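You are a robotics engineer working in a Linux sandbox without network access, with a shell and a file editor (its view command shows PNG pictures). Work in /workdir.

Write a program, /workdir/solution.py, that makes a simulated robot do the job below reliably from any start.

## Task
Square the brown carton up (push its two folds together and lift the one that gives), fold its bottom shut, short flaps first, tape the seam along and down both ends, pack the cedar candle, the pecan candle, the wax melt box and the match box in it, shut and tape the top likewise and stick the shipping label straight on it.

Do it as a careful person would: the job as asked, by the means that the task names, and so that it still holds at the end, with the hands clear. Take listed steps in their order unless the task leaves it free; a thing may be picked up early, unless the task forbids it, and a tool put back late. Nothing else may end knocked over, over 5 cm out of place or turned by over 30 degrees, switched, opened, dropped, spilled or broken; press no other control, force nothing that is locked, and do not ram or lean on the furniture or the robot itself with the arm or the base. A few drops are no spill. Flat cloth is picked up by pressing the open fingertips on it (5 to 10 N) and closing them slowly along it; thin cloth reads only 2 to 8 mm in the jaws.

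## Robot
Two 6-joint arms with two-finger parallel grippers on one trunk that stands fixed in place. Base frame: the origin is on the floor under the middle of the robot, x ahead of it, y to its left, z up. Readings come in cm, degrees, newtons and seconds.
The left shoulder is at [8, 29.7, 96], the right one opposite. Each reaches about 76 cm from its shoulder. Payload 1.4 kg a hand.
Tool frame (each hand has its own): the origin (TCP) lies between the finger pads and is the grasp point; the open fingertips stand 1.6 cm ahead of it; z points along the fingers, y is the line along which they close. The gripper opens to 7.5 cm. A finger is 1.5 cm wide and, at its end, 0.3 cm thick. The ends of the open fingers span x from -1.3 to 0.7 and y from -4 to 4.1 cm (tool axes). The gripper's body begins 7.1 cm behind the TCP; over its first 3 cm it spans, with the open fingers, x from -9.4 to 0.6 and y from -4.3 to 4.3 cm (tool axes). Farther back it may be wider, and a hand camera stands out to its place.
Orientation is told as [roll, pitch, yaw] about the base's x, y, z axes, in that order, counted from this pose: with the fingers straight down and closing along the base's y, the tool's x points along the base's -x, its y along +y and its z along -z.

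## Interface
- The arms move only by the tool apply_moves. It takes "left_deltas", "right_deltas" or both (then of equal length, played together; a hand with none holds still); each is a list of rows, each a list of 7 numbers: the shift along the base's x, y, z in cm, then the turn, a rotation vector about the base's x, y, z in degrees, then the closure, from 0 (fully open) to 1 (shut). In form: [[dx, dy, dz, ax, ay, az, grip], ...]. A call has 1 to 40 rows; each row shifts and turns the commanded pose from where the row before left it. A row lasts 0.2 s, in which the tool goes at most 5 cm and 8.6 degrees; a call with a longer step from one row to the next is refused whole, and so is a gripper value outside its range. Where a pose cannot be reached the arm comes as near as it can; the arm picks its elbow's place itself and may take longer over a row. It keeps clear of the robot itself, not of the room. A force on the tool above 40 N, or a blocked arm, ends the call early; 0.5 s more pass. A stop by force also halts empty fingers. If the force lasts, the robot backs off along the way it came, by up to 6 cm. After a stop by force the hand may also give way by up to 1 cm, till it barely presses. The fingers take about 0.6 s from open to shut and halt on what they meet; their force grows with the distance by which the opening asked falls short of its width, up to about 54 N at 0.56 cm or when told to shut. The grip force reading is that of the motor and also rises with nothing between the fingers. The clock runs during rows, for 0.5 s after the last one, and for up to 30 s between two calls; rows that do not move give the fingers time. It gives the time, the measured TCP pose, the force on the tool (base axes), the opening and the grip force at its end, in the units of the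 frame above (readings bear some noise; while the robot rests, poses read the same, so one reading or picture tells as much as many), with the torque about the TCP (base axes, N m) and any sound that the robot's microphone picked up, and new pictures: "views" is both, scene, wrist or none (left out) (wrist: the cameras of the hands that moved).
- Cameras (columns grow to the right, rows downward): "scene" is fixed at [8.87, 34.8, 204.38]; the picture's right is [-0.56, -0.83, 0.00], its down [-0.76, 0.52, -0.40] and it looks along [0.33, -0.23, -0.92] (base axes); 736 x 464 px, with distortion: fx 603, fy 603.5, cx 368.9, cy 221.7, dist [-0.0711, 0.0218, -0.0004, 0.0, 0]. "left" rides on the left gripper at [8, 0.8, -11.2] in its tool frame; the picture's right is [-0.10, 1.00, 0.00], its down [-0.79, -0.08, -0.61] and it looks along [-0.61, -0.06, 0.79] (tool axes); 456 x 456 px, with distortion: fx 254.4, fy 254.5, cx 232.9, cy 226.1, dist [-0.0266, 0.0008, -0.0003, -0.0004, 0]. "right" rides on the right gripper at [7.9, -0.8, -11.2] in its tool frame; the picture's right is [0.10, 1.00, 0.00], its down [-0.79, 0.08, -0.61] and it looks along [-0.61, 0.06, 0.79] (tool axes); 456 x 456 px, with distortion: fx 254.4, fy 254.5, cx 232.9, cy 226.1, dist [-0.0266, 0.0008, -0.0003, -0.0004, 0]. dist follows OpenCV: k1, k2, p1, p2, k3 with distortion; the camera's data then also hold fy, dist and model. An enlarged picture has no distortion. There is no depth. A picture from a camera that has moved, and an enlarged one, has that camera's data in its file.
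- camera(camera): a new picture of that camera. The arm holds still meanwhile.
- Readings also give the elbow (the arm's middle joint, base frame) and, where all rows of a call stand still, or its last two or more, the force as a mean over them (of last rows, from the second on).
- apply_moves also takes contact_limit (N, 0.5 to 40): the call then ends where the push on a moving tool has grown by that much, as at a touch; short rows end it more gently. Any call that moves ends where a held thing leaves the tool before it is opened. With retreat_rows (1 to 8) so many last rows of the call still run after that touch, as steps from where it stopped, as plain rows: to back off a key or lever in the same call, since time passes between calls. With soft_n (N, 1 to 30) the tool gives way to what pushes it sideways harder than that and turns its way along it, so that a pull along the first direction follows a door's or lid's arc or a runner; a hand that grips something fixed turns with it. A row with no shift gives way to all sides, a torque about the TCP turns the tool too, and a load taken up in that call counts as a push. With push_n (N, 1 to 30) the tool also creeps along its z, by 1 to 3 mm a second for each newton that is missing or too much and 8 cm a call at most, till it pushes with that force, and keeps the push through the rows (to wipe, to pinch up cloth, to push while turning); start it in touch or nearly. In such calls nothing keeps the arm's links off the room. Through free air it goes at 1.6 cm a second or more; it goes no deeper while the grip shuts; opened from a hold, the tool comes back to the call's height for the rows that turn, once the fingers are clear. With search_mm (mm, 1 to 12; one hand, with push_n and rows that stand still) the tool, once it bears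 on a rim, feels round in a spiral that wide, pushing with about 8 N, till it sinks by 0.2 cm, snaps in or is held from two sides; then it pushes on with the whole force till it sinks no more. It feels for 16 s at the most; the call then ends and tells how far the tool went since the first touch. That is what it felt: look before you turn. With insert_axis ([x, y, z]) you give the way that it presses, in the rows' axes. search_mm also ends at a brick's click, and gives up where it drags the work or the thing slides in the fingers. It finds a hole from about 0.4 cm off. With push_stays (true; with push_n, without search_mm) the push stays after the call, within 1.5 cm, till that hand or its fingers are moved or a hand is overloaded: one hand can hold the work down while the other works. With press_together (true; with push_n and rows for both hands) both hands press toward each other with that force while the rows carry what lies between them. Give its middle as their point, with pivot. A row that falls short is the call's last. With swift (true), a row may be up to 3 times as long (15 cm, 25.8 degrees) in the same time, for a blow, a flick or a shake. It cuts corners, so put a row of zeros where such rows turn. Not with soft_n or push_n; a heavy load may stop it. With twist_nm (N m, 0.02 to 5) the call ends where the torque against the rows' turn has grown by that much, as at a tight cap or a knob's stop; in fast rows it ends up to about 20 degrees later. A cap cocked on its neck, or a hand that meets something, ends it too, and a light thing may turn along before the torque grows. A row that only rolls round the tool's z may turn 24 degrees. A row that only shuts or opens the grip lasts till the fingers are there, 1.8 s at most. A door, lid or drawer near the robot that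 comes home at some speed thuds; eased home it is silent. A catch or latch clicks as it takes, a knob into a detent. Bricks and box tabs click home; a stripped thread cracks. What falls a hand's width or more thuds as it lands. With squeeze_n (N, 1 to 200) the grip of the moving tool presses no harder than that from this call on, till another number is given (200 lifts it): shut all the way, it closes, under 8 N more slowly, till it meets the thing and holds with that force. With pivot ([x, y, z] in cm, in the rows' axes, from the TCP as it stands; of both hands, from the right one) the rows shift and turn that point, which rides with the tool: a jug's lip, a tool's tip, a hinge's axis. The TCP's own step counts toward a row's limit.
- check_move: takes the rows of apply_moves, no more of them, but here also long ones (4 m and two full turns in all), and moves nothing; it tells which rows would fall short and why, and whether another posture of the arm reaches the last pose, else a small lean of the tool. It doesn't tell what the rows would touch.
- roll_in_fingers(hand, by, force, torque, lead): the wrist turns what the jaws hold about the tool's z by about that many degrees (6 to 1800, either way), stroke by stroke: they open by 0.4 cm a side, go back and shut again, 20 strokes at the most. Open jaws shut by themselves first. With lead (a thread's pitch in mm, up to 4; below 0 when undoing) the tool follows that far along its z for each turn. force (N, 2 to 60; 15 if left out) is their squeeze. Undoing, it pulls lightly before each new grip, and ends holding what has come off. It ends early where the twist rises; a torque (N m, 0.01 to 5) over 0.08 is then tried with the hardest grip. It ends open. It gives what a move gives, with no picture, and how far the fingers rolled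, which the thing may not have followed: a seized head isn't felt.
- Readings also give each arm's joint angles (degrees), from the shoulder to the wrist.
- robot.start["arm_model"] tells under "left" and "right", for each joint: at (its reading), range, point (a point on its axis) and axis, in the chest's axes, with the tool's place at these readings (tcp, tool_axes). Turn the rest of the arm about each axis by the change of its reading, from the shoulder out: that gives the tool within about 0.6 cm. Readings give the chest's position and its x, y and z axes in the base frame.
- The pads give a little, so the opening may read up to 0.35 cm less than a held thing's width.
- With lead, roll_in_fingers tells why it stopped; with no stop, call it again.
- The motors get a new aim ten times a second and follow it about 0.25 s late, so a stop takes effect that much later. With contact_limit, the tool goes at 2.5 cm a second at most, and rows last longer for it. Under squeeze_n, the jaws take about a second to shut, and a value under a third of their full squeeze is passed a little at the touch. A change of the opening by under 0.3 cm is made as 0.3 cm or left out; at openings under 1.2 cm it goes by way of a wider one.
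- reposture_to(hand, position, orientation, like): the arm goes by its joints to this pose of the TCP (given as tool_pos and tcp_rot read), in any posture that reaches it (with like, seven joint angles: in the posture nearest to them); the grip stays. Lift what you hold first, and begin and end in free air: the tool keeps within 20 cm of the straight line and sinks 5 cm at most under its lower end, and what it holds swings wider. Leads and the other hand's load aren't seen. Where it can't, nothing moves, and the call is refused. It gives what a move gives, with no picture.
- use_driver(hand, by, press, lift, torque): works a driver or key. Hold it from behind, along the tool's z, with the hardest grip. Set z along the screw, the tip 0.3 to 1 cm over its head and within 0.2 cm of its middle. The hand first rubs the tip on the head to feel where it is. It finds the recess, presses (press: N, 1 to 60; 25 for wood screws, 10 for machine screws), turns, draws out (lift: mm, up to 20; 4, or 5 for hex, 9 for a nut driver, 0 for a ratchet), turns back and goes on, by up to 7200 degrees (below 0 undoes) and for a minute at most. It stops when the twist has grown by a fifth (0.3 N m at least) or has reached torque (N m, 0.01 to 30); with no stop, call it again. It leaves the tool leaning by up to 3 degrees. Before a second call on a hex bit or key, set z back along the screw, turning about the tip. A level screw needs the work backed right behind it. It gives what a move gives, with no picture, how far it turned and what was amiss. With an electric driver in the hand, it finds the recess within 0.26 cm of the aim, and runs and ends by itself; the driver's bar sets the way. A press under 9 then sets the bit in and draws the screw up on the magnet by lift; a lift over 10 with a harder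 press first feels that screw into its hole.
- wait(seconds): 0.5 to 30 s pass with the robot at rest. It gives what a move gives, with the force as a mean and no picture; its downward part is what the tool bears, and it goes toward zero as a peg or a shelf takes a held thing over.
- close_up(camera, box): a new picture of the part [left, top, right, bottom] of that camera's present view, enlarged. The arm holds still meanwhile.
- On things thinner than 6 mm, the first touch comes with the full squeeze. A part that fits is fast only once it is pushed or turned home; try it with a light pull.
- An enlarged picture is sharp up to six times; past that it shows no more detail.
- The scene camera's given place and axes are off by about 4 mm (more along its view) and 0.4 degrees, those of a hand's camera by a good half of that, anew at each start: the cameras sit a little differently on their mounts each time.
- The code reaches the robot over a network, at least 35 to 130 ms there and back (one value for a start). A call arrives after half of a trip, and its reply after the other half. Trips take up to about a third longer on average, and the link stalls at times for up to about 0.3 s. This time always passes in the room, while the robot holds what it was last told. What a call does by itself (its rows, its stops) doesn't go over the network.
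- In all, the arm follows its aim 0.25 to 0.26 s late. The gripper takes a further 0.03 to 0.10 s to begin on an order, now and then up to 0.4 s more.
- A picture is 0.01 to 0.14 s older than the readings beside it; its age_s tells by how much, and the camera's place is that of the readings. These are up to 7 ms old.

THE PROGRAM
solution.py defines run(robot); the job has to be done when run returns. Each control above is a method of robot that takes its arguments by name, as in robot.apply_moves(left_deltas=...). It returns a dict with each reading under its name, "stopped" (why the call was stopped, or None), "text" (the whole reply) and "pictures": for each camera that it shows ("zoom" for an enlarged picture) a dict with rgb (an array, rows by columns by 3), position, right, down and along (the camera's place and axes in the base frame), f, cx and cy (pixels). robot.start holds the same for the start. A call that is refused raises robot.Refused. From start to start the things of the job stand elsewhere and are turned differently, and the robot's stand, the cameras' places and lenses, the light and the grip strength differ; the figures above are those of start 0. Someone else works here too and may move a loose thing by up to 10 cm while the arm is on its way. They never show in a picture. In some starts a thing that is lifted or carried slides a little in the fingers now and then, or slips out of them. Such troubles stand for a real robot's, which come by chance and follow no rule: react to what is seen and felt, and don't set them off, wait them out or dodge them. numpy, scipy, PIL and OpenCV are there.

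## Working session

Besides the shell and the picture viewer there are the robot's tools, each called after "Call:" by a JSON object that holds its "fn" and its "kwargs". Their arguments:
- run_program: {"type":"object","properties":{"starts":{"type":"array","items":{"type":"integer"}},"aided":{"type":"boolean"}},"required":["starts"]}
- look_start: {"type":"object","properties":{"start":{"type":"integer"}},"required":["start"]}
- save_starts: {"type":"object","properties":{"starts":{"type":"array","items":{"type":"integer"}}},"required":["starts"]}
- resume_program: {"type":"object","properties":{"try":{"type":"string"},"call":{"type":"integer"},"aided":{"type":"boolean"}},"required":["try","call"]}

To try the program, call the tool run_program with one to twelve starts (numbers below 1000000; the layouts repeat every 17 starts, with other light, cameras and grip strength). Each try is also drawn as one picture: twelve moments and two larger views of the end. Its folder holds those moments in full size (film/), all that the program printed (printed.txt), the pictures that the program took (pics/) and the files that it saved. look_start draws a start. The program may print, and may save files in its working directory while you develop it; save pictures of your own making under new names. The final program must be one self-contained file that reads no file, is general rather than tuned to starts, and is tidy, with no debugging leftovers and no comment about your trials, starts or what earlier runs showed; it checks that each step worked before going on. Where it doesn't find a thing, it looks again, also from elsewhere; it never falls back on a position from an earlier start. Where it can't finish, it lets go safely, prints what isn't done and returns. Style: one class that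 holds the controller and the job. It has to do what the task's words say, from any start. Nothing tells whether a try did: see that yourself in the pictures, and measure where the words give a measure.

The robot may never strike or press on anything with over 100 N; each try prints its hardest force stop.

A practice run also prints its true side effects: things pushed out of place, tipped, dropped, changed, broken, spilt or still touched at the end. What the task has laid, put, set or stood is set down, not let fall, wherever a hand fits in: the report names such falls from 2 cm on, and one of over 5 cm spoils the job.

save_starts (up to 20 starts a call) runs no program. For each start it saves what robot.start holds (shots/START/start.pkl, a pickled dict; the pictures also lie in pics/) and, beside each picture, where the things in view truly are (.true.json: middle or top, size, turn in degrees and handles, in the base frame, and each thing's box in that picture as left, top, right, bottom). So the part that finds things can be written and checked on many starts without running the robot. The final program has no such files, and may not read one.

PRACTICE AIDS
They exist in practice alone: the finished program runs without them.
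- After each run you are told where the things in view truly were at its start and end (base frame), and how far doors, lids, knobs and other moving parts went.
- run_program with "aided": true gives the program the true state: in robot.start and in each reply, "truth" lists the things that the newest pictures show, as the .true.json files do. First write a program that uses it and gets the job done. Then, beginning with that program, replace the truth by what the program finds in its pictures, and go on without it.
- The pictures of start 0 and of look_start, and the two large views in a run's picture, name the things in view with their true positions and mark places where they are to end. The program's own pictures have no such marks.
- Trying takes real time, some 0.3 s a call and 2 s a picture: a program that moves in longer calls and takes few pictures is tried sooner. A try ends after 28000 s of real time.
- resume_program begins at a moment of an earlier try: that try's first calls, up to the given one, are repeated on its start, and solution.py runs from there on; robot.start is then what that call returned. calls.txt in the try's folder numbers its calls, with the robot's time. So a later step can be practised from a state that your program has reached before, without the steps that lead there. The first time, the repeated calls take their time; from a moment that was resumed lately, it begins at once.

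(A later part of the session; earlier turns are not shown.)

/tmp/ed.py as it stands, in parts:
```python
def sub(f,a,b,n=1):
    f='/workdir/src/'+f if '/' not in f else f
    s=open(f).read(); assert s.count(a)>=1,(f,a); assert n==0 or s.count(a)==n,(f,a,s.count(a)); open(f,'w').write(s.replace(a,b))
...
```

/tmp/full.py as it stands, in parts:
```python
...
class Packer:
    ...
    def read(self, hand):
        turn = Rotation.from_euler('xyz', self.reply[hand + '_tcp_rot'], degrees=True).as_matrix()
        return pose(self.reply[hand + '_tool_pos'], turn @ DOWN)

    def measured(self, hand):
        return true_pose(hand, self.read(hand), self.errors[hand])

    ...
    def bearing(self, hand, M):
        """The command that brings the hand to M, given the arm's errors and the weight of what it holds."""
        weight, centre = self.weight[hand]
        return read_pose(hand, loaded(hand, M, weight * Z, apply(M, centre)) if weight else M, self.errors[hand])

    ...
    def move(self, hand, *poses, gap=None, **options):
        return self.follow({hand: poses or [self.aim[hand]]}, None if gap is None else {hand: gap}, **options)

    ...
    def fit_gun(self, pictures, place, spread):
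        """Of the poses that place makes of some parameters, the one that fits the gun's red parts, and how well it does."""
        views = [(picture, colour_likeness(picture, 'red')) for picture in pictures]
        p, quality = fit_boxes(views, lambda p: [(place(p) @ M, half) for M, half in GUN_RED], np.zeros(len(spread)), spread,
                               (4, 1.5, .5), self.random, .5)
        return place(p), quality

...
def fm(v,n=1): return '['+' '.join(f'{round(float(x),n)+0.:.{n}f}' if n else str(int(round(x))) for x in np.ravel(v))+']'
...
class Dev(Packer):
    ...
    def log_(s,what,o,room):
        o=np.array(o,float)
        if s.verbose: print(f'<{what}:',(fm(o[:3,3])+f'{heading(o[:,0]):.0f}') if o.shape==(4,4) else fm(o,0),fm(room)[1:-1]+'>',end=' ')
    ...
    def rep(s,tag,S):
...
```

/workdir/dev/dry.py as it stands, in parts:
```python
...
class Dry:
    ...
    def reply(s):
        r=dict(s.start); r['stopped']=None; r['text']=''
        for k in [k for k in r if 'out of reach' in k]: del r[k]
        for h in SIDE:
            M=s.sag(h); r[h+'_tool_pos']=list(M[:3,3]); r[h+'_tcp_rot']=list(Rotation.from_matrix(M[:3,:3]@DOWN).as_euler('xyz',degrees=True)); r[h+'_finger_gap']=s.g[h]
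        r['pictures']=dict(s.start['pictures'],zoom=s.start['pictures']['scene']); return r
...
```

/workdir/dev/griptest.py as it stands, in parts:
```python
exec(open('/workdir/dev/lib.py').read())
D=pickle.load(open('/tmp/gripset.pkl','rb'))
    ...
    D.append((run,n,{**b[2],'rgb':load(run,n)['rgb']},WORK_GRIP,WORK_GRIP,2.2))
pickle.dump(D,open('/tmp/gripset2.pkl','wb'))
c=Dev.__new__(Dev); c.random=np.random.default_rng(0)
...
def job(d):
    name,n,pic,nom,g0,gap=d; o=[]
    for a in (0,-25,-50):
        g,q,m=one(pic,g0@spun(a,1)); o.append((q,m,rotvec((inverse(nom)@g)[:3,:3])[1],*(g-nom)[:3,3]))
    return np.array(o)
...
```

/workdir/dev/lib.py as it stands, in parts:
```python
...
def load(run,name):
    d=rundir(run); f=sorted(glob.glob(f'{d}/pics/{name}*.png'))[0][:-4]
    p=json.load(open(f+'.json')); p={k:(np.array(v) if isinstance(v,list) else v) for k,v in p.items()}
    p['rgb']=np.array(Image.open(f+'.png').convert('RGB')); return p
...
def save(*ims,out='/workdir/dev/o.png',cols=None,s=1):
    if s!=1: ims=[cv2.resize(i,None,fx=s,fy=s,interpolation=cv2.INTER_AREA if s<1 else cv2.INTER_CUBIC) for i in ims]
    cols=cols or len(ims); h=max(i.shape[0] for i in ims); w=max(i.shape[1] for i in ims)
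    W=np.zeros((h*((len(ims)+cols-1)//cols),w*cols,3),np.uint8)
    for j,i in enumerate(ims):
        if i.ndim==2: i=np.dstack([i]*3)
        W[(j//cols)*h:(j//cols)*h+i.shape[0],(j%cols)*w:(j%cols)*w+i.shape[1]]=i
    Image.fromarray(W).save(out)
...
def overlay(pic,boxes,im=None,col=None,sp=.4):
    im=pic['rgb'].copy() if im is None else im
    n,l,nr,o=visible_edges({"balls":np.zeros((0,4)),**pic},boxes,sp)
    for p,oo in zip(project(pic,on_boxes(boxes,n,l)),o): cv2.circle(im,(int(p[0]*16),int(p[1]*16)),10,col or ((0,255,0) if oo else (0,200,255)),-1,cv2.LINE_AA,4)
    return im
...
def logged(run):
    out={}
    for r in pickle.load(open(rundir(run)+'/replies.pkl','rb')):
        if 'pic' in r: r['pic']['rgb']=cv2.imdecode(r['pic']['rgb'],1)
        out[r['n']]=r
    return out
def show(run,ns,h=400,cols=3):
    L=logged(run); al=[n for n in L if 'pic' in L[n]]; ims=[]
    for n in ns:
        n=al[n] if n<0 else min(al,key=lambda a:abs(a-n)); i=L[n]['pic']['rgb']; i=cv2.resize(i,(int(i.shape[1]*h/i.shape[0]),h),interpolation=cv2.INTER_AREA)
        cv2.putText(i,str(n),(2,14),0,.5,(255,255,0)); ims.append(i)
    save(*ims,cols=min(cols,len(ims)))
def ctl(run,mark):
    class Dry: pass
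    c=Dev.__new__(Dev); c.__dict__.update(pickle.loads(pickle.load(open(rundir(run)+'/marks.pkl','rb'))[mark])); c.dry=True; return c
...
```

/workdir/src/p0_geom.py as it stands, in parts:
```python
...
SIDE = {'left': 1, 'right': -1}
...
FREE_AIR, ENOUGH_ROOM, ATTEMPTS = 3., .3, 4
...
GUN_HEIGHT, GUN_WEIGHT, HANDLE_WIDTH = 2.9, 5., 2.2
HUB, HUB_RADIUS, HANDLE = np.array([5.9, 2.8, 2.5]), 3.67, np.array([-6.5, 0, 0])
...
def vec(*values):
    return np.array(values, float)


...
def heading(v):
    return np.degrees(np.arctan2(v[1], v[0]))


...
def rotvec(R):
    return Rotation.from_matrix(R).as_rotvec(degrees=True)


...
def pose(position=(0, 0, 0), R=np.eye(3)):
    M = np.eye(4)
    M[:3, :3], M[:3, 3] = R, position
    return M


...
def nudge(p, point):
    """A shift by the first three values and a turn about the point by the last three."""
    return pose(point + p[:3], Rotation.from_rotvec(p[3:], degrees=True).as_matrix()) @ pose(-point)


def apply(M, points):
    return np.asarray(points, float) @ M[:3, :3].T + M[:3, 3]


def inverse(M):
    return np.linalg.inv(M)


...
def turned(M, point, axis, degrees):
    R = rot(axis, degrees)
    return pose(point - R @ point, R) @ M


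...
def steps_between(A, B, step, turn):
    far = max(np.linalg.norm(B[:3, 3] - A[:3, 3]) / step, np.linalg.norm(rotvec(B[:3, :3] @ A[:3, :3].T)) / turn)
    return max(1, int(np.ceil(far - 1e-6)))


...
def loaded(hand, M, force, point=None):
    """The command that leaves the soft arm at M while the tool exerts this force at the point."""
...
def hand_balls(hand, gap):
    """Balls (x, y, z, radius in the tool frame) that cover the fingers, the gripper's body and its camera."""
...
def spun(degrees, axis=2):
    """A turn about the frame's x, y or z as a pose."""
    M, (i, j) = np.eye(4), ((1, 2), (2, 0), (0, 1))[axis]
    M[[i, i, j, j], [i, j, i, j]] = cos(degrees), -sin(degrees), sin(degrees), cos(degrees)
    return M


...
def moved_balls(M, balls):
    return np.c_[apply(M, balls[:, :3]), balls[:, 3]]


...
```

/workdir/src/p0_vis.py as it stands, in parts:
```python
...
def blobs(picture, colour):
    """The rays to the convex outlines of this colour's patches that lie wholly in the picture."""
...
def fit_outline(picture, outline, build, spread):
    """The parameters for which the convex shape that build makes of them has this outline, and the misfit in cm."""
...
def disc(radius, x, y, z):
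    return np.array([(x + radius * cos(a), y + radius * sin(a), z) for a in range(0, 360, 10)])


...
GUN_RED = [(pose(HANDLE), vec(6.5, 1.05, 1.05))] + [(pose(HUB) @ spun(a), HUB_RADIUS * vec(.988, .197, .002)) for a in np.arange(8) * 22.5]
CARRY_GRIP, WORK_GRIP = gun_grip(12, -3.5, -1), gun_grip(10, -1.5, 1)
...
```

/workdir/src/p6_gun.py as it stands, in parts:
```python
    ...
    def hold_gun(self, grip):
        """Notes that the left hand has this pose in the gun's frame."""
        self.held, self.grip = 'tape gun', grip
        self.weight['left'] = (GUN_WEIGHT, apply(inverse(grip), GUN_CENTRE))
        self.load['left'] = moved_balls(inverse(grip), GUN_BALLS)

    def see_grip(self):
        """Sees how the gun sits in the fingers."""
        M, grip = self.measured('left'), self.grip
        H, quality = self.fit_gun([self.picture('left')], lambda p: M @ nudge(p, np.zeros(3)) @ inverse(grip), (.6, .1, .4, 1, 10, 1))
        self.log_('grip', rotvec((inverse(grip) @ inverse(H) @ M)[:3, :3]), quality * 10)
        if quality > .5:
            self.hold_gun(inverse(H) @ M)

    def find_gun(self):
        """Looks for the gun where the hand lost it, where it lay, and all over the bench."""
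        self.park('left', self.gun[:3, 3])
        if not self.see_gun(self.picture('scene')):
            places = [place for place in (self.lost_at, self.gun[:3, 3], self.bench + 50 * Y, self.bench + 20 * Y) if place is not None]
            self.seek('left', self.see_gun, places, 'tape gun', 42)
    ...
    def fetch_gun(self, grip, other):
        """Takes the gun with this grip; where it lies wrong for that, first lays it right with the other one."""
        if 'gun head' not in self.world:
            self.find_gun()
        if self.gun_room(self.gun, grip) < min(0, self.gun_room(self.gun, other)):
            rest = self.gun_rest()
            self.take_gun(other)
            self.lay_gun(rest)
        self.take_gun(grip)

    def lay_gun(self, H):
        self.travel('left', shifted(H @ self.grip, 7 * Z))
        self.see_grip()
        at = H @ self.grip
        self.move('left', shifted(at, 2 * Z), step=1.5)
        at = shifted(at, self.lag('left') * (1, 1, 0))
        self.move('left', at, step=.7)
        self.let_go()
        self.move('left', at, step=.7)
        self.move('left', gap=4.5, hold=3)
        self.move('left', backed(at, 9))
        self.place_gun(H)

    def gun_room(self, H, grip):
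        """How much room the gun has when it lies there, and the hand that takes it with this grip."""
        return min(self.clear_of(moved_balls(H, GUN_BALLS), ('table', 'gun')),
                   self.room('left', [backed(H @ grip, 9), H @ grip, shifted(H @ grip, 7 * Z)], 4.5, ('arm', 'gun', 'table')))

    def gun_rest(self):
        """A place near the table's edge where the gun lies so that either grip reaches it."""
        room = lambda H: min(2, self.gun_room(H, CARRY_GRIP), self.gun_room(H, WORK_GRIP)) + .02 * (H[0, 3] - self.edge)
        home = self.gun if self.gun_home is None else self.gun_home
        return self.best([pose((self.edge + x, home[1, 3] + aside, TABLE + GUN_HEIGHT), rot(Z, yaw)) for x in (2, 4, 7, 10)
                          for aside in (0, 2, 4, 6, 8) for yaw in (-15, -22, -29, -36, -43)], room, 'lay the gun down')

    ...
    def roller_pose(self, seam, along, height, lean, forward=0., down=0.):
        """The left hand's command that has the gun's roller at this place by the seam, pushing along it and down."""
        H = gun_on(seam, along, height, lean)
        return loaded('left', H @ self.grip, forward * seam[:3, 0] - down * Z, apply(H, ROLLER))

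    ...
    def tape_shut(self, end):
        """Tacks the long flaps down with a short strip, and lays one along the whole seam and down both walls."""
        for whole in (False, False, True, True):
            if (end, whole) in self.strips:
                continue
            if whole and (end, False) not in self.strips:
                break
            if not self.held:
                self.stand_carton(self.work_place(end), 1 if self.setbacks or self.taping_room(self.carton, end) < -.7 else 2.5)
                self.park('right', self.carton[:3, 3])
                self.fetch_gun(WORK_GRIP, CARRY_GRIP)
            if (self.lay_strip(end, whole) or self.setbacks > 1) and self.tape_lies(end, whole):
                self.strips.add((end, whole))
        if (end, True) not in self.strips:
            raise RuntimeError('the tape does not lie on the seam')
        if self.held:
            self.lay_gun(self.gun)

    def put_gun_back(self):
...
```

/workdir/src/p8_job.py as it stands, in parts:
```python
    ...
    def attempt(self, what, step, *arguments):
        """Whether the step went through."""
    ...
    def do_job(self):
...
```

View /workdir/dev/o.png

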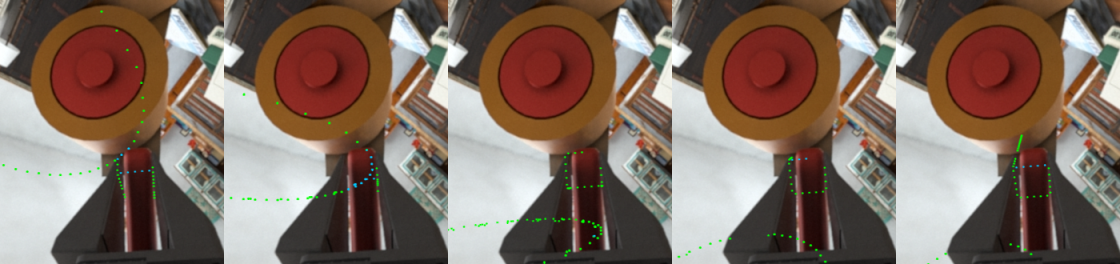

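```bash
cd /workdir && cat > dev/gripshow.py <<'EOF'
exec(open('/workdir/dev/lib.py').read())
D=pickle.load(open('/tmp/gripset2.pkl','rb'))
ims=[]
for i in (-2,):
  for a in (20,35,50,65):
    name,n,pic,nom,g,gap=D[i]; H=inverse(nom@spun(a,1))
    im=overlay(pic,[(H@M,h) for M,h in GUN_RED]); cv2.putText(im,f'{a}',(2,14),0,.5,(255,255,0)); ims.append(im[:330,60:340])
for i in (-2,-1):
    name,n,pic,nom,g,gap=D[i]
    place=lambda p: nom@pose((p[0],0,p[1]))@spun(p[2],1)
    fits=sorted((fit_outline(pic,o,lambda p:apply(inverse(place(p)),disc(HUB_RADIUS,*HUB)),vec(3,3,40)) for o in blobs(pic,'red')),key=lambda f:f[1])
    print([(f[0].round(1).tolist(),round(f[1],2)) for f in fits[:4]])
    H=inverse(place(fits[0][0])); ims.append(overlay(pic,[(H@M,h) for M,h in GUN_RED])[:330,60:340])
save(*ims,cols=6,s=.75)
EOF
python3 dev/gripshow.py
```

```text
[([-0.3, -4.4, 31.2], np.float64(0.04)), ([-0.3, -4.4, 31.2], np.float64(0.04)), ([-0.3, -4.4, 31.2], np.float64(0.04)), ([-0.3, -4.4, 31.2], np.float64(0.04))]
[([0.3, -2.7, 33.2], np.float64(0.04)), ([0.3, -2.7, 33.2], np.float64(0.04)), ([0.3, -2.7, 33.2], np.float64(0.04)), ([0.3, -2.7, 33.2], np.float64(0.04))]
```

View /workdir/dev/o.png

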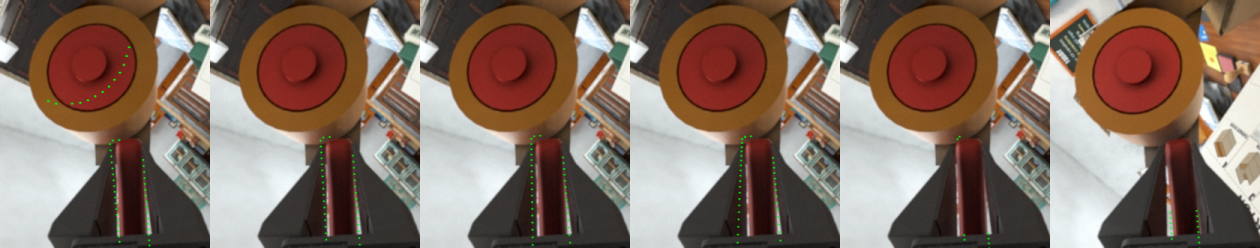

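```bash
cd /workdir && sed -i 's/for a in (0,-25,-50)/for a in (0,30,60)/; s/    name,n,pic,nom,g0,gap=d; o=\[\]/    name,n,pic,nom,g0,gap=d; o=[]; pic={**pic,"balls":hand_balls("left",gap)}/' dev/griptest.py && python3 dev/griptest.py; sed -n '/^def hidden/,/^def edge_samples/p' src/p0_vis.py
```

```text
True 158 0 [[0.65, 0.69, 0.77, 0.88, 0.89], [0.55, 0.61, 0.7, 0.78, 0.81], [-4.41, -2.35, -0.09, 8.43, 12.81], [-2.12, -0.54, -0.09, 0.14, 0.23], [-0.77, -0.51, -0.09, 0.35, 1.02]]
True 158 1 [[0.66, 0.69, 0.77, 0.87, 0.9], [0.56, 0.63, 0.7, 0.78, 0.81], [-4.07, -1.79, 0.32, 9.94, 12.46], [-2.11, -0.54, -0.09, 0.14, 0.34], [-1.05, -0.61, -0.1, 0.35, 1.05]]
True 158 2 [[0.21, 0.26, 0.53, 0.64, 0.8], [0.22, 0.31, 0.67, 0.76, 0.79], [-0.38, 2.45, 15.36, 59.21, 70.11], [-1.86, -0.2, 0.56, 1.32, 1.88], [-1.52, -1.32, -0.8, 0.22, 0.7]]
False 48 0 [[0.41, 0.43, 0.53, 0.64, 0.74], [0.46, 0.48, 0.57, 0.69, 0.7], [-15.76, -6.89, -4.15, -2.22, -1.44], [-1.14, -0.75, -0.38, 0.13, 0.64], [-0.79, -0.61, -0.21, -0.01, 0.06]]
False 48 1 [[0.42, 0.43, 0.54, 0.73, 0.77], [0.46, 0.49, 0.58, 0.71, 0.74], [-15.67, -7.57, -4.44, 0.55, 2.66], [-1.37, -1.23, -0.56, 0.89, 1.08], [-1.0, -0.86, -0.24, 0.01, 0.04]]
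False 48 2 [[0.34, 0.39, 0.69, 0.77, 0.82], [0.32, 0.34, 0.6, 0.76, 0.79], [-6.07, -5.14, -1.64, 54.12, 63.6], [-1.01, -0.34, 0.74, 1.64, 1.96], [-1.67, -1.46, -0.44, -0.11, 0.46]]
[[[ 0.51  0.59 11.65  0.38  0.05  1.77]
  [ 1.05  0.77 32.81 -0.54 -0.08  3.13]
  [ 1.05  0.77 32.76 -0.56 -0.09  3.17]]

 [[ 0.53  0.48 15.48  0.27  0.05  2.41]
  [ 1.03  0.74 32.23 -0.54 -0.09  3.28]
  [ 1.04  0.74 32.33 -0.53 -0.08  3.25]]]
def hidden(eye, points, balls):
    """Whether one of the balls lies between the eye and each point."""
    d, to_ball = points - eye, balls[:, :3] - eye
    along = unit(d) @ to_ball.T
    across = (to_ball ** 2).sum(1) - along ** 2
    return ((across < balls[:, 3] ** 2) & (along > 3) & (along < np.linalg.norm(d, axis=-1)[..., None])).any(-1)


def shown(picture, points):
    """Whether the points lie in the picture and the robot does not hide them."""
    return in_view(picture, points) & ~hidden(picture['position'], points, picture['balls'])


def edge_samples(boxes, spacing):
```

```bash
cd /workdir && cat > /tmp/t.py <<'EOF'
exec(open('/workdir/dev/lib.py').read())
for d in sorted(glob.glob('/workdir/runs/08[56]*'))[::2]+['/workdir/runs/092_start187']:
    try: c=ctl(d,'s5')
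    except Exception as e: print(d,e); continue
    c.reply.update(left_finger_gap=2.2); c.verbose=False
    o=[]
    for a,z in ((0,0),(15,1),(32,3.2),(50,1),(65,1)):
        g=pose((0,0,z))@WORK_GRIP@spun(a,1); o.append(c.gun_room(c.gun,g))
    for a,z in ((-15,1),(-32,3.2),(-50,1)):
        g=pose((0,0,z))@CARRY_GRIP@spun(a,1); o.append(c.gun_room(c.gun,g)); o.append(c.gun_room(c.gun_home,g))
    print(d[-12:],int(d[-3:])%17,fm(c.gun[:2,3],0),round(heading(c.gun[:,0])),fm(c.gun_home[:2,3],0),round(heading(c.gun_home[:,0])),fm(o))
EOF
python3 /tmp/t.py; grep -n "def best" -A12 src/p*.py | cut -d- -f3- | head -16; grep -n "def holds" -A8 src/p*.py | cut -d- -f3-
```

```text
085_start144 8 [29 45] -22 [37 41] 1 [1.2 1.2 1.2 1.2 1.2 1.2 -1.3 1.3 -2.6 -15.4 -4.8]
085_start146 10 [44 53] -36 [52 45] 7 [3.4 3.4 3.4 3.4 2.8 3.4 5.5 3.4 5.9 1.0 4.4]
085_start148 12 [39 62] -41 [50 54] 0 [2.8 2.8 -7.1 -38.4 -90.3 2.8 4.9 -10.2 5.5 -33.7 5.1]
085_start150 14 [29 46] -22 [36 42] 4 [1.6 1.3 1.7 1.1 1.2 1.7 -2.7 1.8 -3.0 -9.4 -6.1]
085_start152 16 [32 61] -15 [48 57] 0 [1.9 1.9 1.9 1.9 1.9 1.9 3.4 1.9 3.4 1.7 3.4]
085_start155 2 [40 50] -29 [51 42] 0 [2.6 2.9 2.9 2.9 2.7 2.9 2.7 2.9 2.7 2.9 2.7]
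086_start170 0 [31 53] -44 [48 47] -1 [2.8 2.8 2.8 -3.6 -23.7 2.8 3.4 -5.8 3.4 -26.9 3.4]
086_start172 2 [41 51] -29 [51 42] 0 [2.7 3.4 3.4 3.4 2.6 3.4 2.7 3.4 2.7 3.4 2.7]
086_start174 4 [31 59] -43 [44 53] 1 [2.7 2.7 -0.8 -20.3 -44.3 2.4 2.7 -8.1 2.7 -27.1 2.7]
086_start176 6 [34 57] -43 [42 50] -3 [2.8 2.8 1.8 -10.9 -43.7 2.8 5.7 -6.3 5.7 -26.7 3.3]
086_start180 10 [44 52] -42 [53 44] 6 [2.3 2.3 2.3 2.3 -10.6 2.3 5.2 2.3 5.6 -9.2 4.4]
/workdir/runs/086_start184 's5'
092_start187 0 [31 53] -43 [48 47] 0 [2.9 2.9 2.9 -2.2 -22.2 2.9 3.3 -4.4 3.3 -25.8 3.3]
src/p3_open.py:4:    def best(self, options, score, what):
        """The option with the highest score, which is its room in cm."""
        room, choice = max(((score(option), k) for k, option in enumerate(options)))
        self.log_(what, options[choice] if 'square' not in what else [], room)
        if room < -1.5:
            raise RuntimeError(f'no room to {what}')
        return options[choice]

    def fold_pose(self, hand, flat, angle, along, outward, lean=None, standoff=0.):
        """The pose of a shut hand with the edge of its fingertips in the crease of its fold, the short walls at this angle."""
        if hand == 'left':
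            point = (along, LENGTH / 2 + standoff + np.interp(angle, [0, 60], [.3, .7]), np.interp(angle, [80, 95], [0, .5]))
            usual = -np.clip(angle - 66, 34, 50)

src/p3_open.py:41:        def best(along):
            found = {hand: max((room(hand, along, stance), stance) for stance in itertools.product((0, 10, 20, 30), FOLD_LEANS[hand]))
src/p7_pack.py:67:    def holds(self, hand, width):
        return -.7 < self.gap(hand) - width < .9

    def set_down(self, name, at):
        """Lowers the held thing from just above this pose of the hand till it stands, and opens the fingers a little."""
        self.reach('left', shifted(at, .6 * Z), .7)
        self.move('left', shifted(self.aim['left'], -(1.1 + max(self.lag('left')[2], 0)) * Z), step=.5)
        self.let_go()
        self.move('left', gap=max(self.gap('left'), ITEMS[name][2][1]) + .9, hold=3)
```

```bash
cd /workdir && grep -n "setbacks\|ATTEMPTS" src/p*.py | cut -c1-200; cat dev/ed.py; cat src/p5_fold.py
```

```text
src/p0_geom.py:20:FREE_AIR, ENOUGH_ROOM, ATTEMPTS = 3., .3, 4
src/p1_ctl.py:23:        self.setbacks, self.random = 0, np.random.default_rng(0)
src/p6_gun.py:225:                self.stand_carton(self.work_place(end), 1 if self.setbacks or self.taping_room(self.carton, end) < -.7 else 2.5)
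src/p6_gun.py:228:            if (self.lay_strip(end, whole) or self.setbacks > 1) and self.tape_lies(end, whole):
src/p7_pack.py:195:                if not BERTHS[name][2] or pushed_side(name, self.packed[name])[2] < .8 + .5 * self.setbacks:
src/p7_pack.py:200:            elif misses == 2 or self.grip_style(name, self.items[name], tilts)[0] < .25 - .5 * self.setbacks:
src/p8_job.py:148:            for self.setbacks in range(ATTEMPTS):
def sub(f,a,b,n=1):
    f='/workdir/src/'+f if '/' not in f else f
    s=open(f).read(); assert s.count(a)>=1,(f,a); assert n==0 or s.count(a)==n,(f,a,s.count(a)); open(f,'w').write(s.replace(a,b))
def rep(f,name,new):
    """replace a whole def"""
    import re
    f='/workdir/src/'+f; s=open(f).read()
    m=re.search(r'^( *)def '+name+r'\(',s,re.M); ind=m.group(1)
    e=re.search(r'\n\n+(?= {0,%d}\S)'%len(ind),s[m.start():]); end=m.start()+e.start() if e else len(s.rstrip('\n'))
    open(f,'w').write(s[:m.start()]+new.strip('\n')+s[end:])

    # ---- folding the flaps

    def folding_styles(self, flap, angles):
        """For each hand: how much room it has to take this flap through these angles, and in which style."""
        (wall, end), K = flap, self.carton
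        half, name = WALLS[wall] / 2 - 2, f'carton {wall} {end}'
        styles = np.array(list(itertools.product(np.linspace(-half, half, 7), range(0, 360, 10), (0, 5, 10), (5, 12, 20), (-20, 0, 20))))
        styles = styles[np.abs(cos(styles[:, 1])) > .45]
        paths = np.stack([palm_pose(K, end, wall, styles, angle) for angle in (angles[0], *angles)], 1)
        paths[:, 0, 2, 3] += 3
        touched = [carton_plates(K, {flap: angle})[name] for angle in (angles[0], *angles)]
        cost = np.abs(styles - (0, 0, 3, 8, 0)) @ (.04, 0, .03, .02, .01) + .6 * sin(styles[:, 1]) ** 2
        scores = {hand: np.minimum(self.rooms(hand, paths, 0, [name], touched, 6)[0], 1.2) - cost for hand in SIDE}
        return {hand: (score.max(), styles[score.argmax()]) for hand, score in scores.items()}

    def fold(self, flap):
        """Lays the fingers flat on a flap's edge and strokes it over, pressing so that the carton stays in place."""
        wall, end = flap
        angles = np.linspace(self.folds.get(flap, 0), 84, 6)
        palm = lambda angle: palm_pose(self.carton, end, wall, style, angle)
        for _ in self.till_still():
            found = self.folding_styles(flap, angles)
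            hand = max(SIDE, key=lambda hand: found[hand][0])
            room, style = found[hand]
            self.log_(f'fold {wall} {hand}', style, [found[hand][0] for hand in SIDE])
            if room < -2:
                raise RuntimeError(f'no room to fold the {wall} flap')
            self.park(OTHER[hand], self.carton[:3, 3])
            self.travel(hand, shifted(palm(angles[0]), 3 * Z), gap=0)
        inward = (self.carton @ flap_frame(wall, end))[:3, 1]
        self.move(hand, shifted(palm(angles[0]), 1.3 * Z), step=1)
        offset = self.lag(hand) * (.7, .7, 0)
        for angle in angles:
            push = WALLS[wall] / LENGTH * np.interp(angle, [0, 20, 60], [13, 14, 9])
            slant = np.interp(angle, [-10, 0, 20, 45, 85], [13, 5, 15, 15, 0])
            at = shifted(palm(angle), offset)
            self.move(hand, loaded(hand, at, push * (inward * sin(slant) - Z * cos(slant)), apply(at, PALM)), step=.6, turn=3)
            self.note_(int(angle), hs=[hand])
        self.move(hand, palm(70), palm(55), shifted(palm(40), 2 * Z), step=1.2)
        self.place_carton(self.carton, {flap: 46})
        self.carton_moved(flaps=[flap], doubt=3)

    def crease(self, flap):
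        """Pinches a half-folded flap against the inside of its wall, so that it springs back no farther than level."""
        styles = np.array(list(itertools.product(range(-4, 5), range(-35, 36, 7), (-45, -35, -25, -12, 0, 12, 25), (0, 180))))
        for _ in self.till_still():
            paths = [creasing_path(self.carton, flap, style) for style in styles]
            scores = {hand: np.minimum(self.rooms(hand, paths, 4, ('carton left', 'carton right'))[0], 2)
                      - np.abs(styles) @ (.03, .015, .007, 0) for hand in SIDE}
            hand = max(SIDE, key=lambda hand: scores[hand].max() + .3 * (hand == flap[0]))
            if scores[hand].max() < -2:
                raise RuntimeError(f'no room to crease the {flap[0]} flap')
            above, near, *down, pinched = paths[scores[hand].argmax()]
            self.log_(f'crease {hand}', styles[scores[hand].argmax()], [scores[hand].max() for hand in SIDE])
            self.park(OTHER[hand], self.carton[:3, 3])
            self.travel(hand, above, gap=6)
        self.move(hand, near, step=1.5)
        lag = self.lag(hand)
        for part in down[1:-1], down[-1:]:
            self.move(hand, *(loaded(hand, shifted(M, lag), -5 * Z) for M in part), step=.8)
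            # Fingers that sink past the flap's edge would catch behind it.
            lag[2] += np.clip(apply(part[-1], FINGERTIP)[2] - self.tip(hand)[2] - .3, 0, 1.5)
        self.note_('astride', hs=[hand])
        creased = self.tip(hand)[2] < apply(pinched, FINGERTIP)[2] + 2
        if creased:
            any(self.move(hand, loaded(hand, shifted(pinched, lag), -5 * Z), gap=0, step=.3, hold=5, squeeze_n=25) for _ in range(3))
            self.note_('pinched', hs=[hand])
            creased = .55 < self.gap(hand) < 2.2
        self.move(hand, shifted(down[-1], lag), gap=6, step=.4)
        self.move(hand, *down[-2::-1], above, step=1.5)
        if creased:
            self.place_carton(self.carton, {flap: 90})
        else:
            self.park(hand, self.carton[:3, 3])
        self.carton_moved(flaps=[flap] * (not creased), doubt=3)

    def fold_shut(self, end):
        """Stands the carton with this end up, and folds that end's flaps in, the short ones first."""
        place, flaps = self.work_place(end), [(wall, end) for wall in (*SIDE, *LONG_WALLS)]
        tries = dict.fromkeys(flaps, 0)
        enough = lambda flap: 35 if flap[0] in LONG_WALLS else np.interp(tries[flap], [2, 4], [80, 52])
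        while flap := next((flap for flap in flaps if self.folds.get(flap, 0) <= enough(flap)), None):
            if tries[flap] == 5:
                raise RuntimeError(f'the {flap[0]} flap does not stay folded')
            self.stand_carton(place, 6 if flap[0] != 'left' and tries[flap] < 2 else 2.5 + min(tries[flap], 1))
            tries[flap] += 1
            (self.fold if self.folds.get(flap, 0) <= 35 else self.crease)(flap)
            if flap[0] in LONG_WALLS and self.folds[flap] <= enough(flap):
                self.clear_hands()
                for short in flaps[:2]:
                    self.carton_moved(flaps=[short])
            elif self.folds[flap] < 15 and all(self.folds.get(long, 0) < 20 for long in flaps[2:]):
                # A long flap that leans inward bars the short ones' way.
                self.draw_square(self.carton, 20 + 3 * tries[flap])
                self.place_carton(self.carton, dict.fromkeys(flaps[2:], -5))
                self.see_tumbled(self.carton)
```

```bash
cd /workdir && cat > /tmp/e.py <<'EOF'
exec(open('/workdir/dev/ed.py').read())
rep('p6_gun.py','see_grip','''
    def see_grip(self):
        """Sees how the gun sits in the fingers: about as before, or with its head sunk far."""
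        M, picture = self.measured('left'), self.picture('left')
        fit = lambda view, grip: self.fit_gun([view], lambda p: M @ nudge(p, np.zeros(3)) @ inverse(grip), (.6, .1, .4, 1, 10, 1))
        H, quality = fit(picture, self.grip)
        sunk = fit({**picture, 'balls': moved_balls(M, hand_balls('left', HANDLE_WIDTH))}, turned(self.grip, self.grip[:3, 3], Y, -35))
        if sunk[1] > max(quality + .1, .8):
            H, quality = sunk
        self.log_('grip', rotvec((inverse(self.grip) @ inverse(H) @ M)[:3, :3]), quality * 10)
        if quality > .5:
            self.hold_gun(inverse(H) @ M)
''')
sub('p6_gun.py','rest = self.gun_rest()','rest = self.gun_rest(grip, other)')
sub('p6_gun.py','''    def gun_rest(self):
        """A place near the table's edge where the gun lies so that either grip reaches it."""
        room = lambda H: min(2, self.gun_room(H, CARRY_GRIP), self.gun_room(H, WORK_GRIP)) + .02 * (H[0, 3] - self.edge)''','''    def gun_rest(self, *grips):
        """A place near the table's edge where the gun lies so that each of these grips reaches it."""
        room = lambda H: min(2, *(self.gun_room(H, grip) for grip in grips)) + .02 * (H[0, 3] - self.edge)''')
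sub('p6_gun.py','''        self.see_grip()
        self.move('left', self.roller_pose(seam, *near), step=1)''','''        self.see_grip()
        if steps_between(self.grip, WORK_GRIP, 2.5, 15) > 1:
            raise RuntimeError('the tape gun has slid in the fingers')
        self.move('left', self.roller_pose(seam, *near), step=1)''')
sub('p8_job.py','''            self.lay_gun(self.gun)
''','''            self.lay_gun(self.gun if self.gun_room(self.gun, self.grip) > 0 else self.gun_rest(self.grip, CARRY_GRIP))
''')
sub('p8_job.py','for self.setbacks in range(ATTEMPTS):','for self.setbacks in np.arange(ATTEMPTS).clip(max=3):')
sub('p0_geom.py','ATTEMPTS = 3., .3, 4','ATTEMPTS = 3., .3, 6')
EOF
python3 /tmp/e.py; cat > /tmp/t.py <<'EOF'
exec(open('/workdir/dev/lib.py').read())
D=pickle.load(open('/tmp/gripset2.pkl','rb'))
def job(d):
    name,n,pic,nom,g0,gap=d
    c=Dev.__new__(Dev); c.random=np.random.default_rng(0); c.verbose=False; c.weight={}; c.load={}; c.grip=g0
    c.measured=lambda h:np.eye(4); c.picture=lambda h:pic
    c.see_grip(); return steps_between(c.grip,nom,2.5,15)
from multiprocessing import Pool
r=np.array(Pool(4).map(job,D)); print(np.sort(r[:-2])[-8:],r[-2:])
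for d in ('085.148','086.170','086.174','086.176'):
    c=ctl(d,'s5'); c.reply.update(left_finger_gap=2.2)
    for a,z in ((32,3.2),(50,1)):
        try: c.gun_rest(pose((0,0,z))@WORK_GRIP@spun(a,1),CARRY_GRIP)
        except Exception as e: print(e)
    print()
EOF
python3 /tmp/t.py; head -c 1500 runs/093_start187/log.txt; cat dev/b.sh; cat dev/e_open.py; cat dev/full.py
```

```text
[1 1 1 1 1 1 1 1] [3 3]
<lay the gun down: [40.0 62.2 78.9]-29 2.2> <lay the gun down: [40.0 62.2 78.9]-29 2.2> 
<lay the gun down: [32.0 53.3 78.9]-43 2.0> <lay the gun down: [32.0 49.3 78.9]-43 2.0> 
<lay the gun down: [31.5 54.8 78.9]-43 2.0> <lay the gun down: [39.5 56.8 78.9]-22 1.6> 
<lay the gun down: [35.0 57.7 78.9]-36 2.2> <lay the gun down: [35.0 57.7 78.9]-29 2.2> 
{'stopped': None, 't': 550.1, 'left_tool_pos': [56.68, 11.66, 105.93], 'left_tcp_rot': [-74.4, -20.4, 1.8], 'left_wrist_force': [-2.1, -1.0, 1.6], 'left_wrist_torque': [-0.46, 0.32, 0.05], 'left_finger_gap': 2.14, 'left_finger_force': 53.4, 'left_joint angles': [2.5, 62.5, 0.0, 18.8, 65.5, 17.5, 13.3], 'right_tool_pos': [36.5, -7.37, 95.23], 'right_tcp_rot': [2.2, -39.3, 33.9], 'right_wrist_force': [-2.0, -1.9, 20.5], 'right_wrist_torque': [0.0, 0.01, 0.0], 'right_finger_gap': 2.99, 'right_finger_force': 2.4, 'right_joint angles': [36.0, -0.8, 0.0, 117.9, 23.6, 89.2, 1.6], "left joints allow a turn about the tool's z of": [20.0, -110.0]}
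#!/bin/bash
# b.sh experiment.py [RUN:mark]
cd /workdir; cat src/p[0-8]*.py src/dev.py "$1" > solution.py
if [ -n "$2" ]; then python3 - "$2" >> solution.py <<'PY'
import sys,glob,pickle,zlib,base64
r,m=sys.argv[1].split(':'); d=sorted(glob.glob('/workdir/runs/*'))[-1] if r=='L' else sorted(glob.glob(f'/workdir/runs/{r.replace(".","_start")}*'))[0]
b=pickle.load(open(d+'/marks.pkl','rb'))[m]; print('STATE=',base64.b85encode(zlib.compress(b)))
print('resume',d.split('/')[-1],pickle.loads(b)['n'],file=sys.stderr)
PY
fi
python3 -c "import ast;ast.parse(open('solution.py').read())"
QUIET=True
def experiment(c):
    c.stop=3; c.patience=1
    if not c.dry:
        c.reply=c.robot.start; c.aim={h:c.measured(h) for h in SIDE}; c.sent={h:c.read(h) for h in SIDE}; c.unsure=set(SIDE); c.n=88
        c.place_carton(lying(pose((42.9,17.4,76),rot(Z,-5)),15),angle=15)
        c.see_lying()
    c.do_job()
QUIET=True
def experiment(c):
    c.do_job()
```

```bash
cd /workdir && cat > dev/e_slid.py <<'EOF'
QUIET=True
def experiment(c):
    c.stop=5; c.upto=4; c.strips=set()
    c.reply=c.robot.start; c.aim={h:c.measured(h) for h in SIDE}; c.sent={h:c.read(h) for h in SIDE}; c.unsure=set(SIDE); c.n=263
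    del c.world['gun head'], c.world['gun handle']; c.hold_gun(WORK_GRIP)
    c.sent['left']=c.bearing('left',c.aim['left']); c.sent['right']=c.bearing('right',loaded('right',c.aim['right'],-18*Z))
    c.see_grip(); print(steps_between(c.grip,WORK_GRIP,2.5,15))
    c.attempt('clear',c.recover)
    c.do_job()
EOF
dev/b.sh dev/e_slid.py 092.187:s5; tail -42 src/dev.py | cut -c1-200 | tail -22
```

```text
    def see_gun(s,p): return True
    def see_packed(s,n):
        s.packed[n]=pose((BERTHS[n][0],BERTHS[n][1]+BERTHS[n][2]*s.__dict__.setdefault('sh',[]).count(n),FLOOR+ITEMS[n][2][2]/2)); s.sh.append(n); return True
    def see_grip(s): pass
    def tape_lies(s,*a): super().tape_lies(*a); return True
    def gripped(s,*a): return True
    def holds(s,*a): return True
    def crease(s,f): super().crease(f); s.place_carton(s.carton,{f:92})
    def bend_over(s,f): super().bend_over(f); s.place_carton(shifted(turned(s.carton,s.carton[:3,3],Z,6),(1.6,-4.5,0)),angle=90)
    def see_label(s,p): return True
    def see_lying(s): pass
    def survey(s):
        i=s.robot.layout; ox,oy=OFF[i]; T=pickle.load(open(f'/workdir/dev/T{i}.pkl','rb')); s.T.update(T)
        s.world['table']=(pose((80+ox,0,56)),vec(50,120,20)); s.edge=30+ox
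        s.world['board']=(pose((64.5+ox+9.2,7+oy,89.1),rot(Y,35)),vec(.3,22,16))
        l=T['shipping label']; s.label=pose(l['centre'],rot(Z,l['yaw']+90)); s.world['feeder'], s.world['feeder label'] = (s.label @ pose((2.55, 0, -3.8)), vec(5.75, 5.8, 3.7)), (s.label, LABEL_HALF)
        for n in ITEMS: s.place_item(n,pose(T[n]['centre'],rot(Z,T[n]['yaw'])))
        s.world['tray']=(pose((*np.mean([M[:2,3] for M in s.items.values()],0),76.6),s.items['wax melt box'][:3,:3]),vec(9.5,8.5,.6))
        s.world['cloth']=(pose((45+ox,72+oy,79.5)),vec(9,13,3.5))
        s.place_gun(s.gunH() if 'red tape gun' in T else pose((46+ox,48.5+oy,78.9),rot(Z,-3)))
        s.place_carton(lying(pickle.load(open('/workdir/dev/FL.pkl','rb'))[i],FLAT)); s.bench=vec(s.edge+17.3,s.carton[1,3],TABLE)
        for h in SIDE: s.park(h)resume 092_start187 276
```

Call:
{"fn": "resume_program", "kwargs": {"try": "093_start187", "call": 263, "aided": true}}

```text
start 187: the program ran to its end; ended at 700 s after 81 calls; force stops 0; side effects: none; picture: runs/096_start187/film.png
truly, at the start (base frame, cm): brown carton middle [46.5, 7.2, 76.2], turned -90.0 degrees; cedar candle middle [57.5, 34.5, 78.3], turned -90.0 degrees; brown carton inside top [42.0, 7.2, 83.6], turned -90.0 degrees; pecan candle middle [49.7, 25.5, 78.3], turned -90.0 degrees; wax melt box middle [57.7, 25.5, 77.8], turned -90.0 degrees; match box middle [49.5, 34.6, 77.5], turned -90.0 degrees; shipping label middle [50.9, -29.5, 83.5], turned -90.0 degrees; brown carton back bottom flap middle [37.7, -7.3, 77.1], turned to 0.0 degrees (shut 90.0, open 0.0); brown carton front bottom flap middle [37.7, 7.2, 76.2], turned to 0.0 degrees (shut 90.0, open 0.0); brown carton back wall middle [46.5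, -7.3, 77.1], turned to 178.0 degrees (shut 90.0, open 0.0); brown carton left bottom flap middle [38.1, 10.5, 76.8], turned to 0.0 degrees (shut 90.0, open 0.0); teal t-shirt middle [44.1, 68.9, 79.1], its own corners (two of the hem, then the upper outer ends) [[40.9, 67.8, 76.9], [43.5, 67.1, 76.1], [49.9, 60.3, 76.1], [41.4, 78.9, 76.2]], the middle of its top edge [48.5, 70.6, 76.2], 21% lying open; brown carton left wall middle [46.5, 10.5, 76.8], turned to 2.0 degrees (shut 90.0, open 0.0); brown carton back top flap middle [55.3, -7.3, 77.1], turned to 0.0 degrees (shut 90.0, open 0.0); red tape gun middle [50.0, 48.5, 78.9], turned 0.0 degrees; brown carton front top flap middle [55.3, 7.2, 76.2], turned to 0.0 degrees (shut 90.0, open 0.0)
truly, at the end (base frame, cm): brown carton middle [38.2, 2.1, 88.4], turned -143.0 degrees; cedar candle middle [57.6, 34.7, 78.3], turned -91.0 degrees; brown carton inside top [42.6, -3.9, 92.9], turned -143.0 degrees; pecan candle middle [49.6, 25.8, 78.3], turned -91.0 degrees; wax melt box middle [57.6, 25.7, 77.8], turned -91.0 degrees; match box middle [49.6, 34.9, 77.5], turned -91.0 degrees; shipping label middle [50.9, -29.5, 83.5], turned -90.0 degrees; brown carton front bottom flap middle [40.0, -0.3, 95.7], turned to 52.8 degrees (shut 90.0, open 0.0); brown carton left bottom flap middle [48.2, 0.3, 93.3], turned to 87.1 degrees (shut 90.0, open 0.0); brown carton right wall middle [34.1, -10.3, 88.4], turned to 89.9 degrees (shut 90.0, open 0.0); order tray middle [53.5, 30.3, 76.6], turned -91.0 degrees; brown carton left wall middle [51.2, 2.5, 88.4], turned to 89.9 degrees (shut 90.0, open 0.0); brown carton right bottom flap middle [37.1, -8.1, 93.2], turned to 87.4 degrees (shut 90.0, open 0.0); brown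 carton front top flap middle [38.2, 2.0, 79.6], turned to 0.6 degrees (shut 90.0, open 0.0); red tape gun middle [57.2, 10.4, 80.9], turned -38.0 degrees; brown carton right top flap middle [34.1, -10.3, 80.0], turned to -0.0 degrees (shut 90.0, open 0.0)
truly, parts that move: brown carton back bottom flap turns from 90 (shut) to 0 (open) degrees: 0 at the start, 0 to 90.6 on the way, 53.2 at the end; brown carton front bottom flap turns from 90 (shut) to 0 (open) degrees: 0 at the start, 0 to 90.6 on the way, 52.8 at the end; brown carton back wall turns from 90 (shut) to 0 (open) degrees: 178 at the start, 89.9 to 178 on the way, 90.1 at the end; brown carton left bottom flap turns from 90 (shut) to 0 (open) degrees: 0 at the start, 0 to 93.6 on the way, 87.1 at the end; brown carton left wall turns from 90 (shut) to 0 (open) degrees: 2 at the start, 2 to 90.1 on the way, 89.9 at the end; brown carton back top flap turns from 90 (shut) to 0 (open) degrees: 0 at the start, 0 to 1.3 on the way, -0 at the end; brown carton front top flap turns from 90 (shut) to 0 (open) degrees: 0 at the start, 0 to 0.6 on the way, 0.6 at the end; brown carton right bottom flap turns from 90 (shut) to 0 (open) degrees: 93.7 at the start, 87.4 to 93.7 on the way, 87.4 at the end
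[#305 Run the tape gun is not to be seen] [#318 Run the tape gun is not to be seen] [#331 Run the tape gun is not to be seen] [#344 Run the tape gun is not to be seen] real 136
```

```bash
cd /workdir && cut -c1-600 runs/096_start187/log.txt | head -30; python3 - <<'EOF'
exec(open('/workdir/dev/lib.py').read())
L=logged('096')
for n in list(L)[:30]:
    r=L[n]; print(n,r['call'],r.get('left_tool_pos'),r.get('left_tcp_rot'),r.get('left_finger_gap'),r.get('heard'))
show('096',[264,276,293,294],300,4)
EOF
```

```text
<grip: [1 32 1] 10.5> 3
<grip: [0 -12 0] 0.3> #279 saw q0.78/1  err[0.1 0.0 0.0]-1,-0 | bb53 fb53 lb87 rb88 w90 K[39.7 -12.8 88.4] x64
<work on the carton: [43.0 -4.0 88.4]36 2.7> <hold: [0.0 0.0 2.0]0 2.0> <pinch: [32 60 60 40 15 15] > #283 saw q0.78/1  err[0.1 -0.1 0.1]-0,0 | x65
<skew: [] -0.4> #293 saw q0.96/1  err[0.1 -0.2 0.1]-0,-0 | fb53 rb87 K[42.6 -3.9 88.4] x37
<gun: [29.3 49.8 78.9]-38 0.5> <gun: [31.5 54.4 78.9]-4 1.3> <gun: [35.4 54.6 78.9]-35 0.3> <gun: [32.9 53.1 78.9]-43 0.1> <gun: [30.8 52.0 78.9]-46 0.2> 
attempt>tape_shut>fetch_gun>take_gun>find_gun>seek

@e1=305 t630 Could not tape the bottom: the tape gun is not to be seen.
#308 saw q0.93/1  err[0.1 -0.2 0.1]-0,-0 | 
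<work on the carton: [43.0 -4.0 88.4]36 2.7> <gun: [32.0 51.3 78.9]-38 0.2> <gun: [31.3 54.7 78.9]-3 1.2> <gun: [31.0 52.1 78.9]-40 0.0> <gun: [29.5 53.7 78.9]-1 1.7> <gun: [30.8 54.7 78.9]-35 1.9> 
attempt>tape_shut>fetch_gun>take_gun>find_gun>seek

@e2=318 t651 Could not tape the bottom: the tape gun is not to be seen.
#321 saw q0.94/1  err[0.1 -0.2 0.1]-0,-0 | 
<work on the carton: [43.0 -4.0 88.4]36 2.7> <gun: [31.8 51.4 78.9]-37 0.2> <gun: [31.4 54.4 78.9]-5 1.2> <gun: [31.1 53.0 78.9]-43 0.0> <gun: [32.9 54.3 78.9]-39 0.2> <gun: [31.5 52.7 78.9]-43 0.0> 
attempt>tape_shut>fetch_gun>take_gun>find_gun>seek

@e3=331 t679 Could not tape the bottom: the tape gun is not to be seen.
#334 saw q0.94/1  err[0.1 -0.2 0.1]-0,-0 | 
<work on the carton: [43.0 -4.0 88.4]36 2.7> <gun: [28.4 49.4 78.9]-40 0.3> <gun: [31.3 54.7 78.9]-2 1.3> <gun: [30.5 51.6 78.9]-41 0.0> <gun: [30.1 49.3 78.9]-41 0.4> <gun: [29.4 51.0 78.9]-56 3.9> 
attempt>tape_shut>fetch_gun>take_gun>find_gun>seek

@e4=344 t700 
264 camera None None None None
265 apply_moves [57.87, 12.19, 104.5] [-72.0, -24.7, 1.7] 4.44 None
266 apply_moves [57.86, 12.18, 104.53] [-72.0, -24.7, 1.7] 4.44 None
267 reposture_to [57.86, 12.18, 104.53] [-72.0, -24.7, 1.7] 4.44 None
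268 apply_moves [57.86, 12.18, 104.53] [-72.0, -24.7, 1.7] 4.44 None
269 apply_moves [54.8, 9.14, 107.16] [-72.0, -25.6, 0.8] 4.44 None
270 reposture_to [52.62, 8.22, 111.34] [-77.9, -21.6, 0.6] 4.44 None
271 apply_moves [31.67, 53.66, 91.8] [-1.7, 49.5, 137.8] 4.44 None
272 camera None None None None
273 apply_moves [31.64, 53.75, 87.71] [-3.0, 49.2, 136.9] 4.44 None
274 apply_moves [30.44, 53.94, 85.64] [-1.6, 49.5, 138.3] 4.44 None
275 apply_moves [29.41, 53.94, 83.34] [-0.5, 44.6, 137.3] 4.44 None
276 apply_moves [29.41, 53.94, 83.34] [-0.5, 44.6, 137.3] 4.44 None
277 apply_moves [25.04, 57.72, 89.1] [0.9, 45.1, 138.7] 4.44 None
278 apply_moves [26.63, 37.14, 101.09] [-1.6, -17.2, 21.4] 4.44 None
279 close_up None None None None
280 apply_moves [46.4, 4.3, 87.59] [-48.2, -48.3, -6.3] 0.0 None
281 apply_moves [45.68, 1.87, 87.1] [-48.4, -47.2, -7.0] 0.0 None
282 apply_moves [45.68, 1.87, 87.1] [-48.4, -47.2, -7.0] 0.0 None
283 close_up None None None None
284 apply_moves [45.15, 0.14, 87.33] [-48.5, -47.8, -6.6] 0.0 None
285 apply_moves [44.91, -0.7, 87.24] [-48.7, -48.2, -6.5] 0.0 None
286 apply_moves [44.42, -1.65, 87.0] [-48.7, -48.3, -6.4] 0.0 None
287 apply_moves [46.78, 0.09, 87.1] [-48.6, -48.8, -13.2] 0.0 None
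288 apply_moves [49.11, 1.7, 87.26] [-48.4, -49.2, -21.0] 0.0 None
289 apply_moves [51.08, 3.06, 87.46] [-48.9, -49.0, -27.7] 0.0 None
290 apply_moves [52.21, 3.87, 87.62] [-49.2, -48.8, -33.2] 0.0 None
291 apply_moves [52.39, 3.89, 87.6] [-48.9, -49.3, -33.4] 0.0 None
292 apply_moves [54.68, 5.62, 87.99] [-50.9, -48.4, -32.2] 0.0 None
293 close_up None None None None
```

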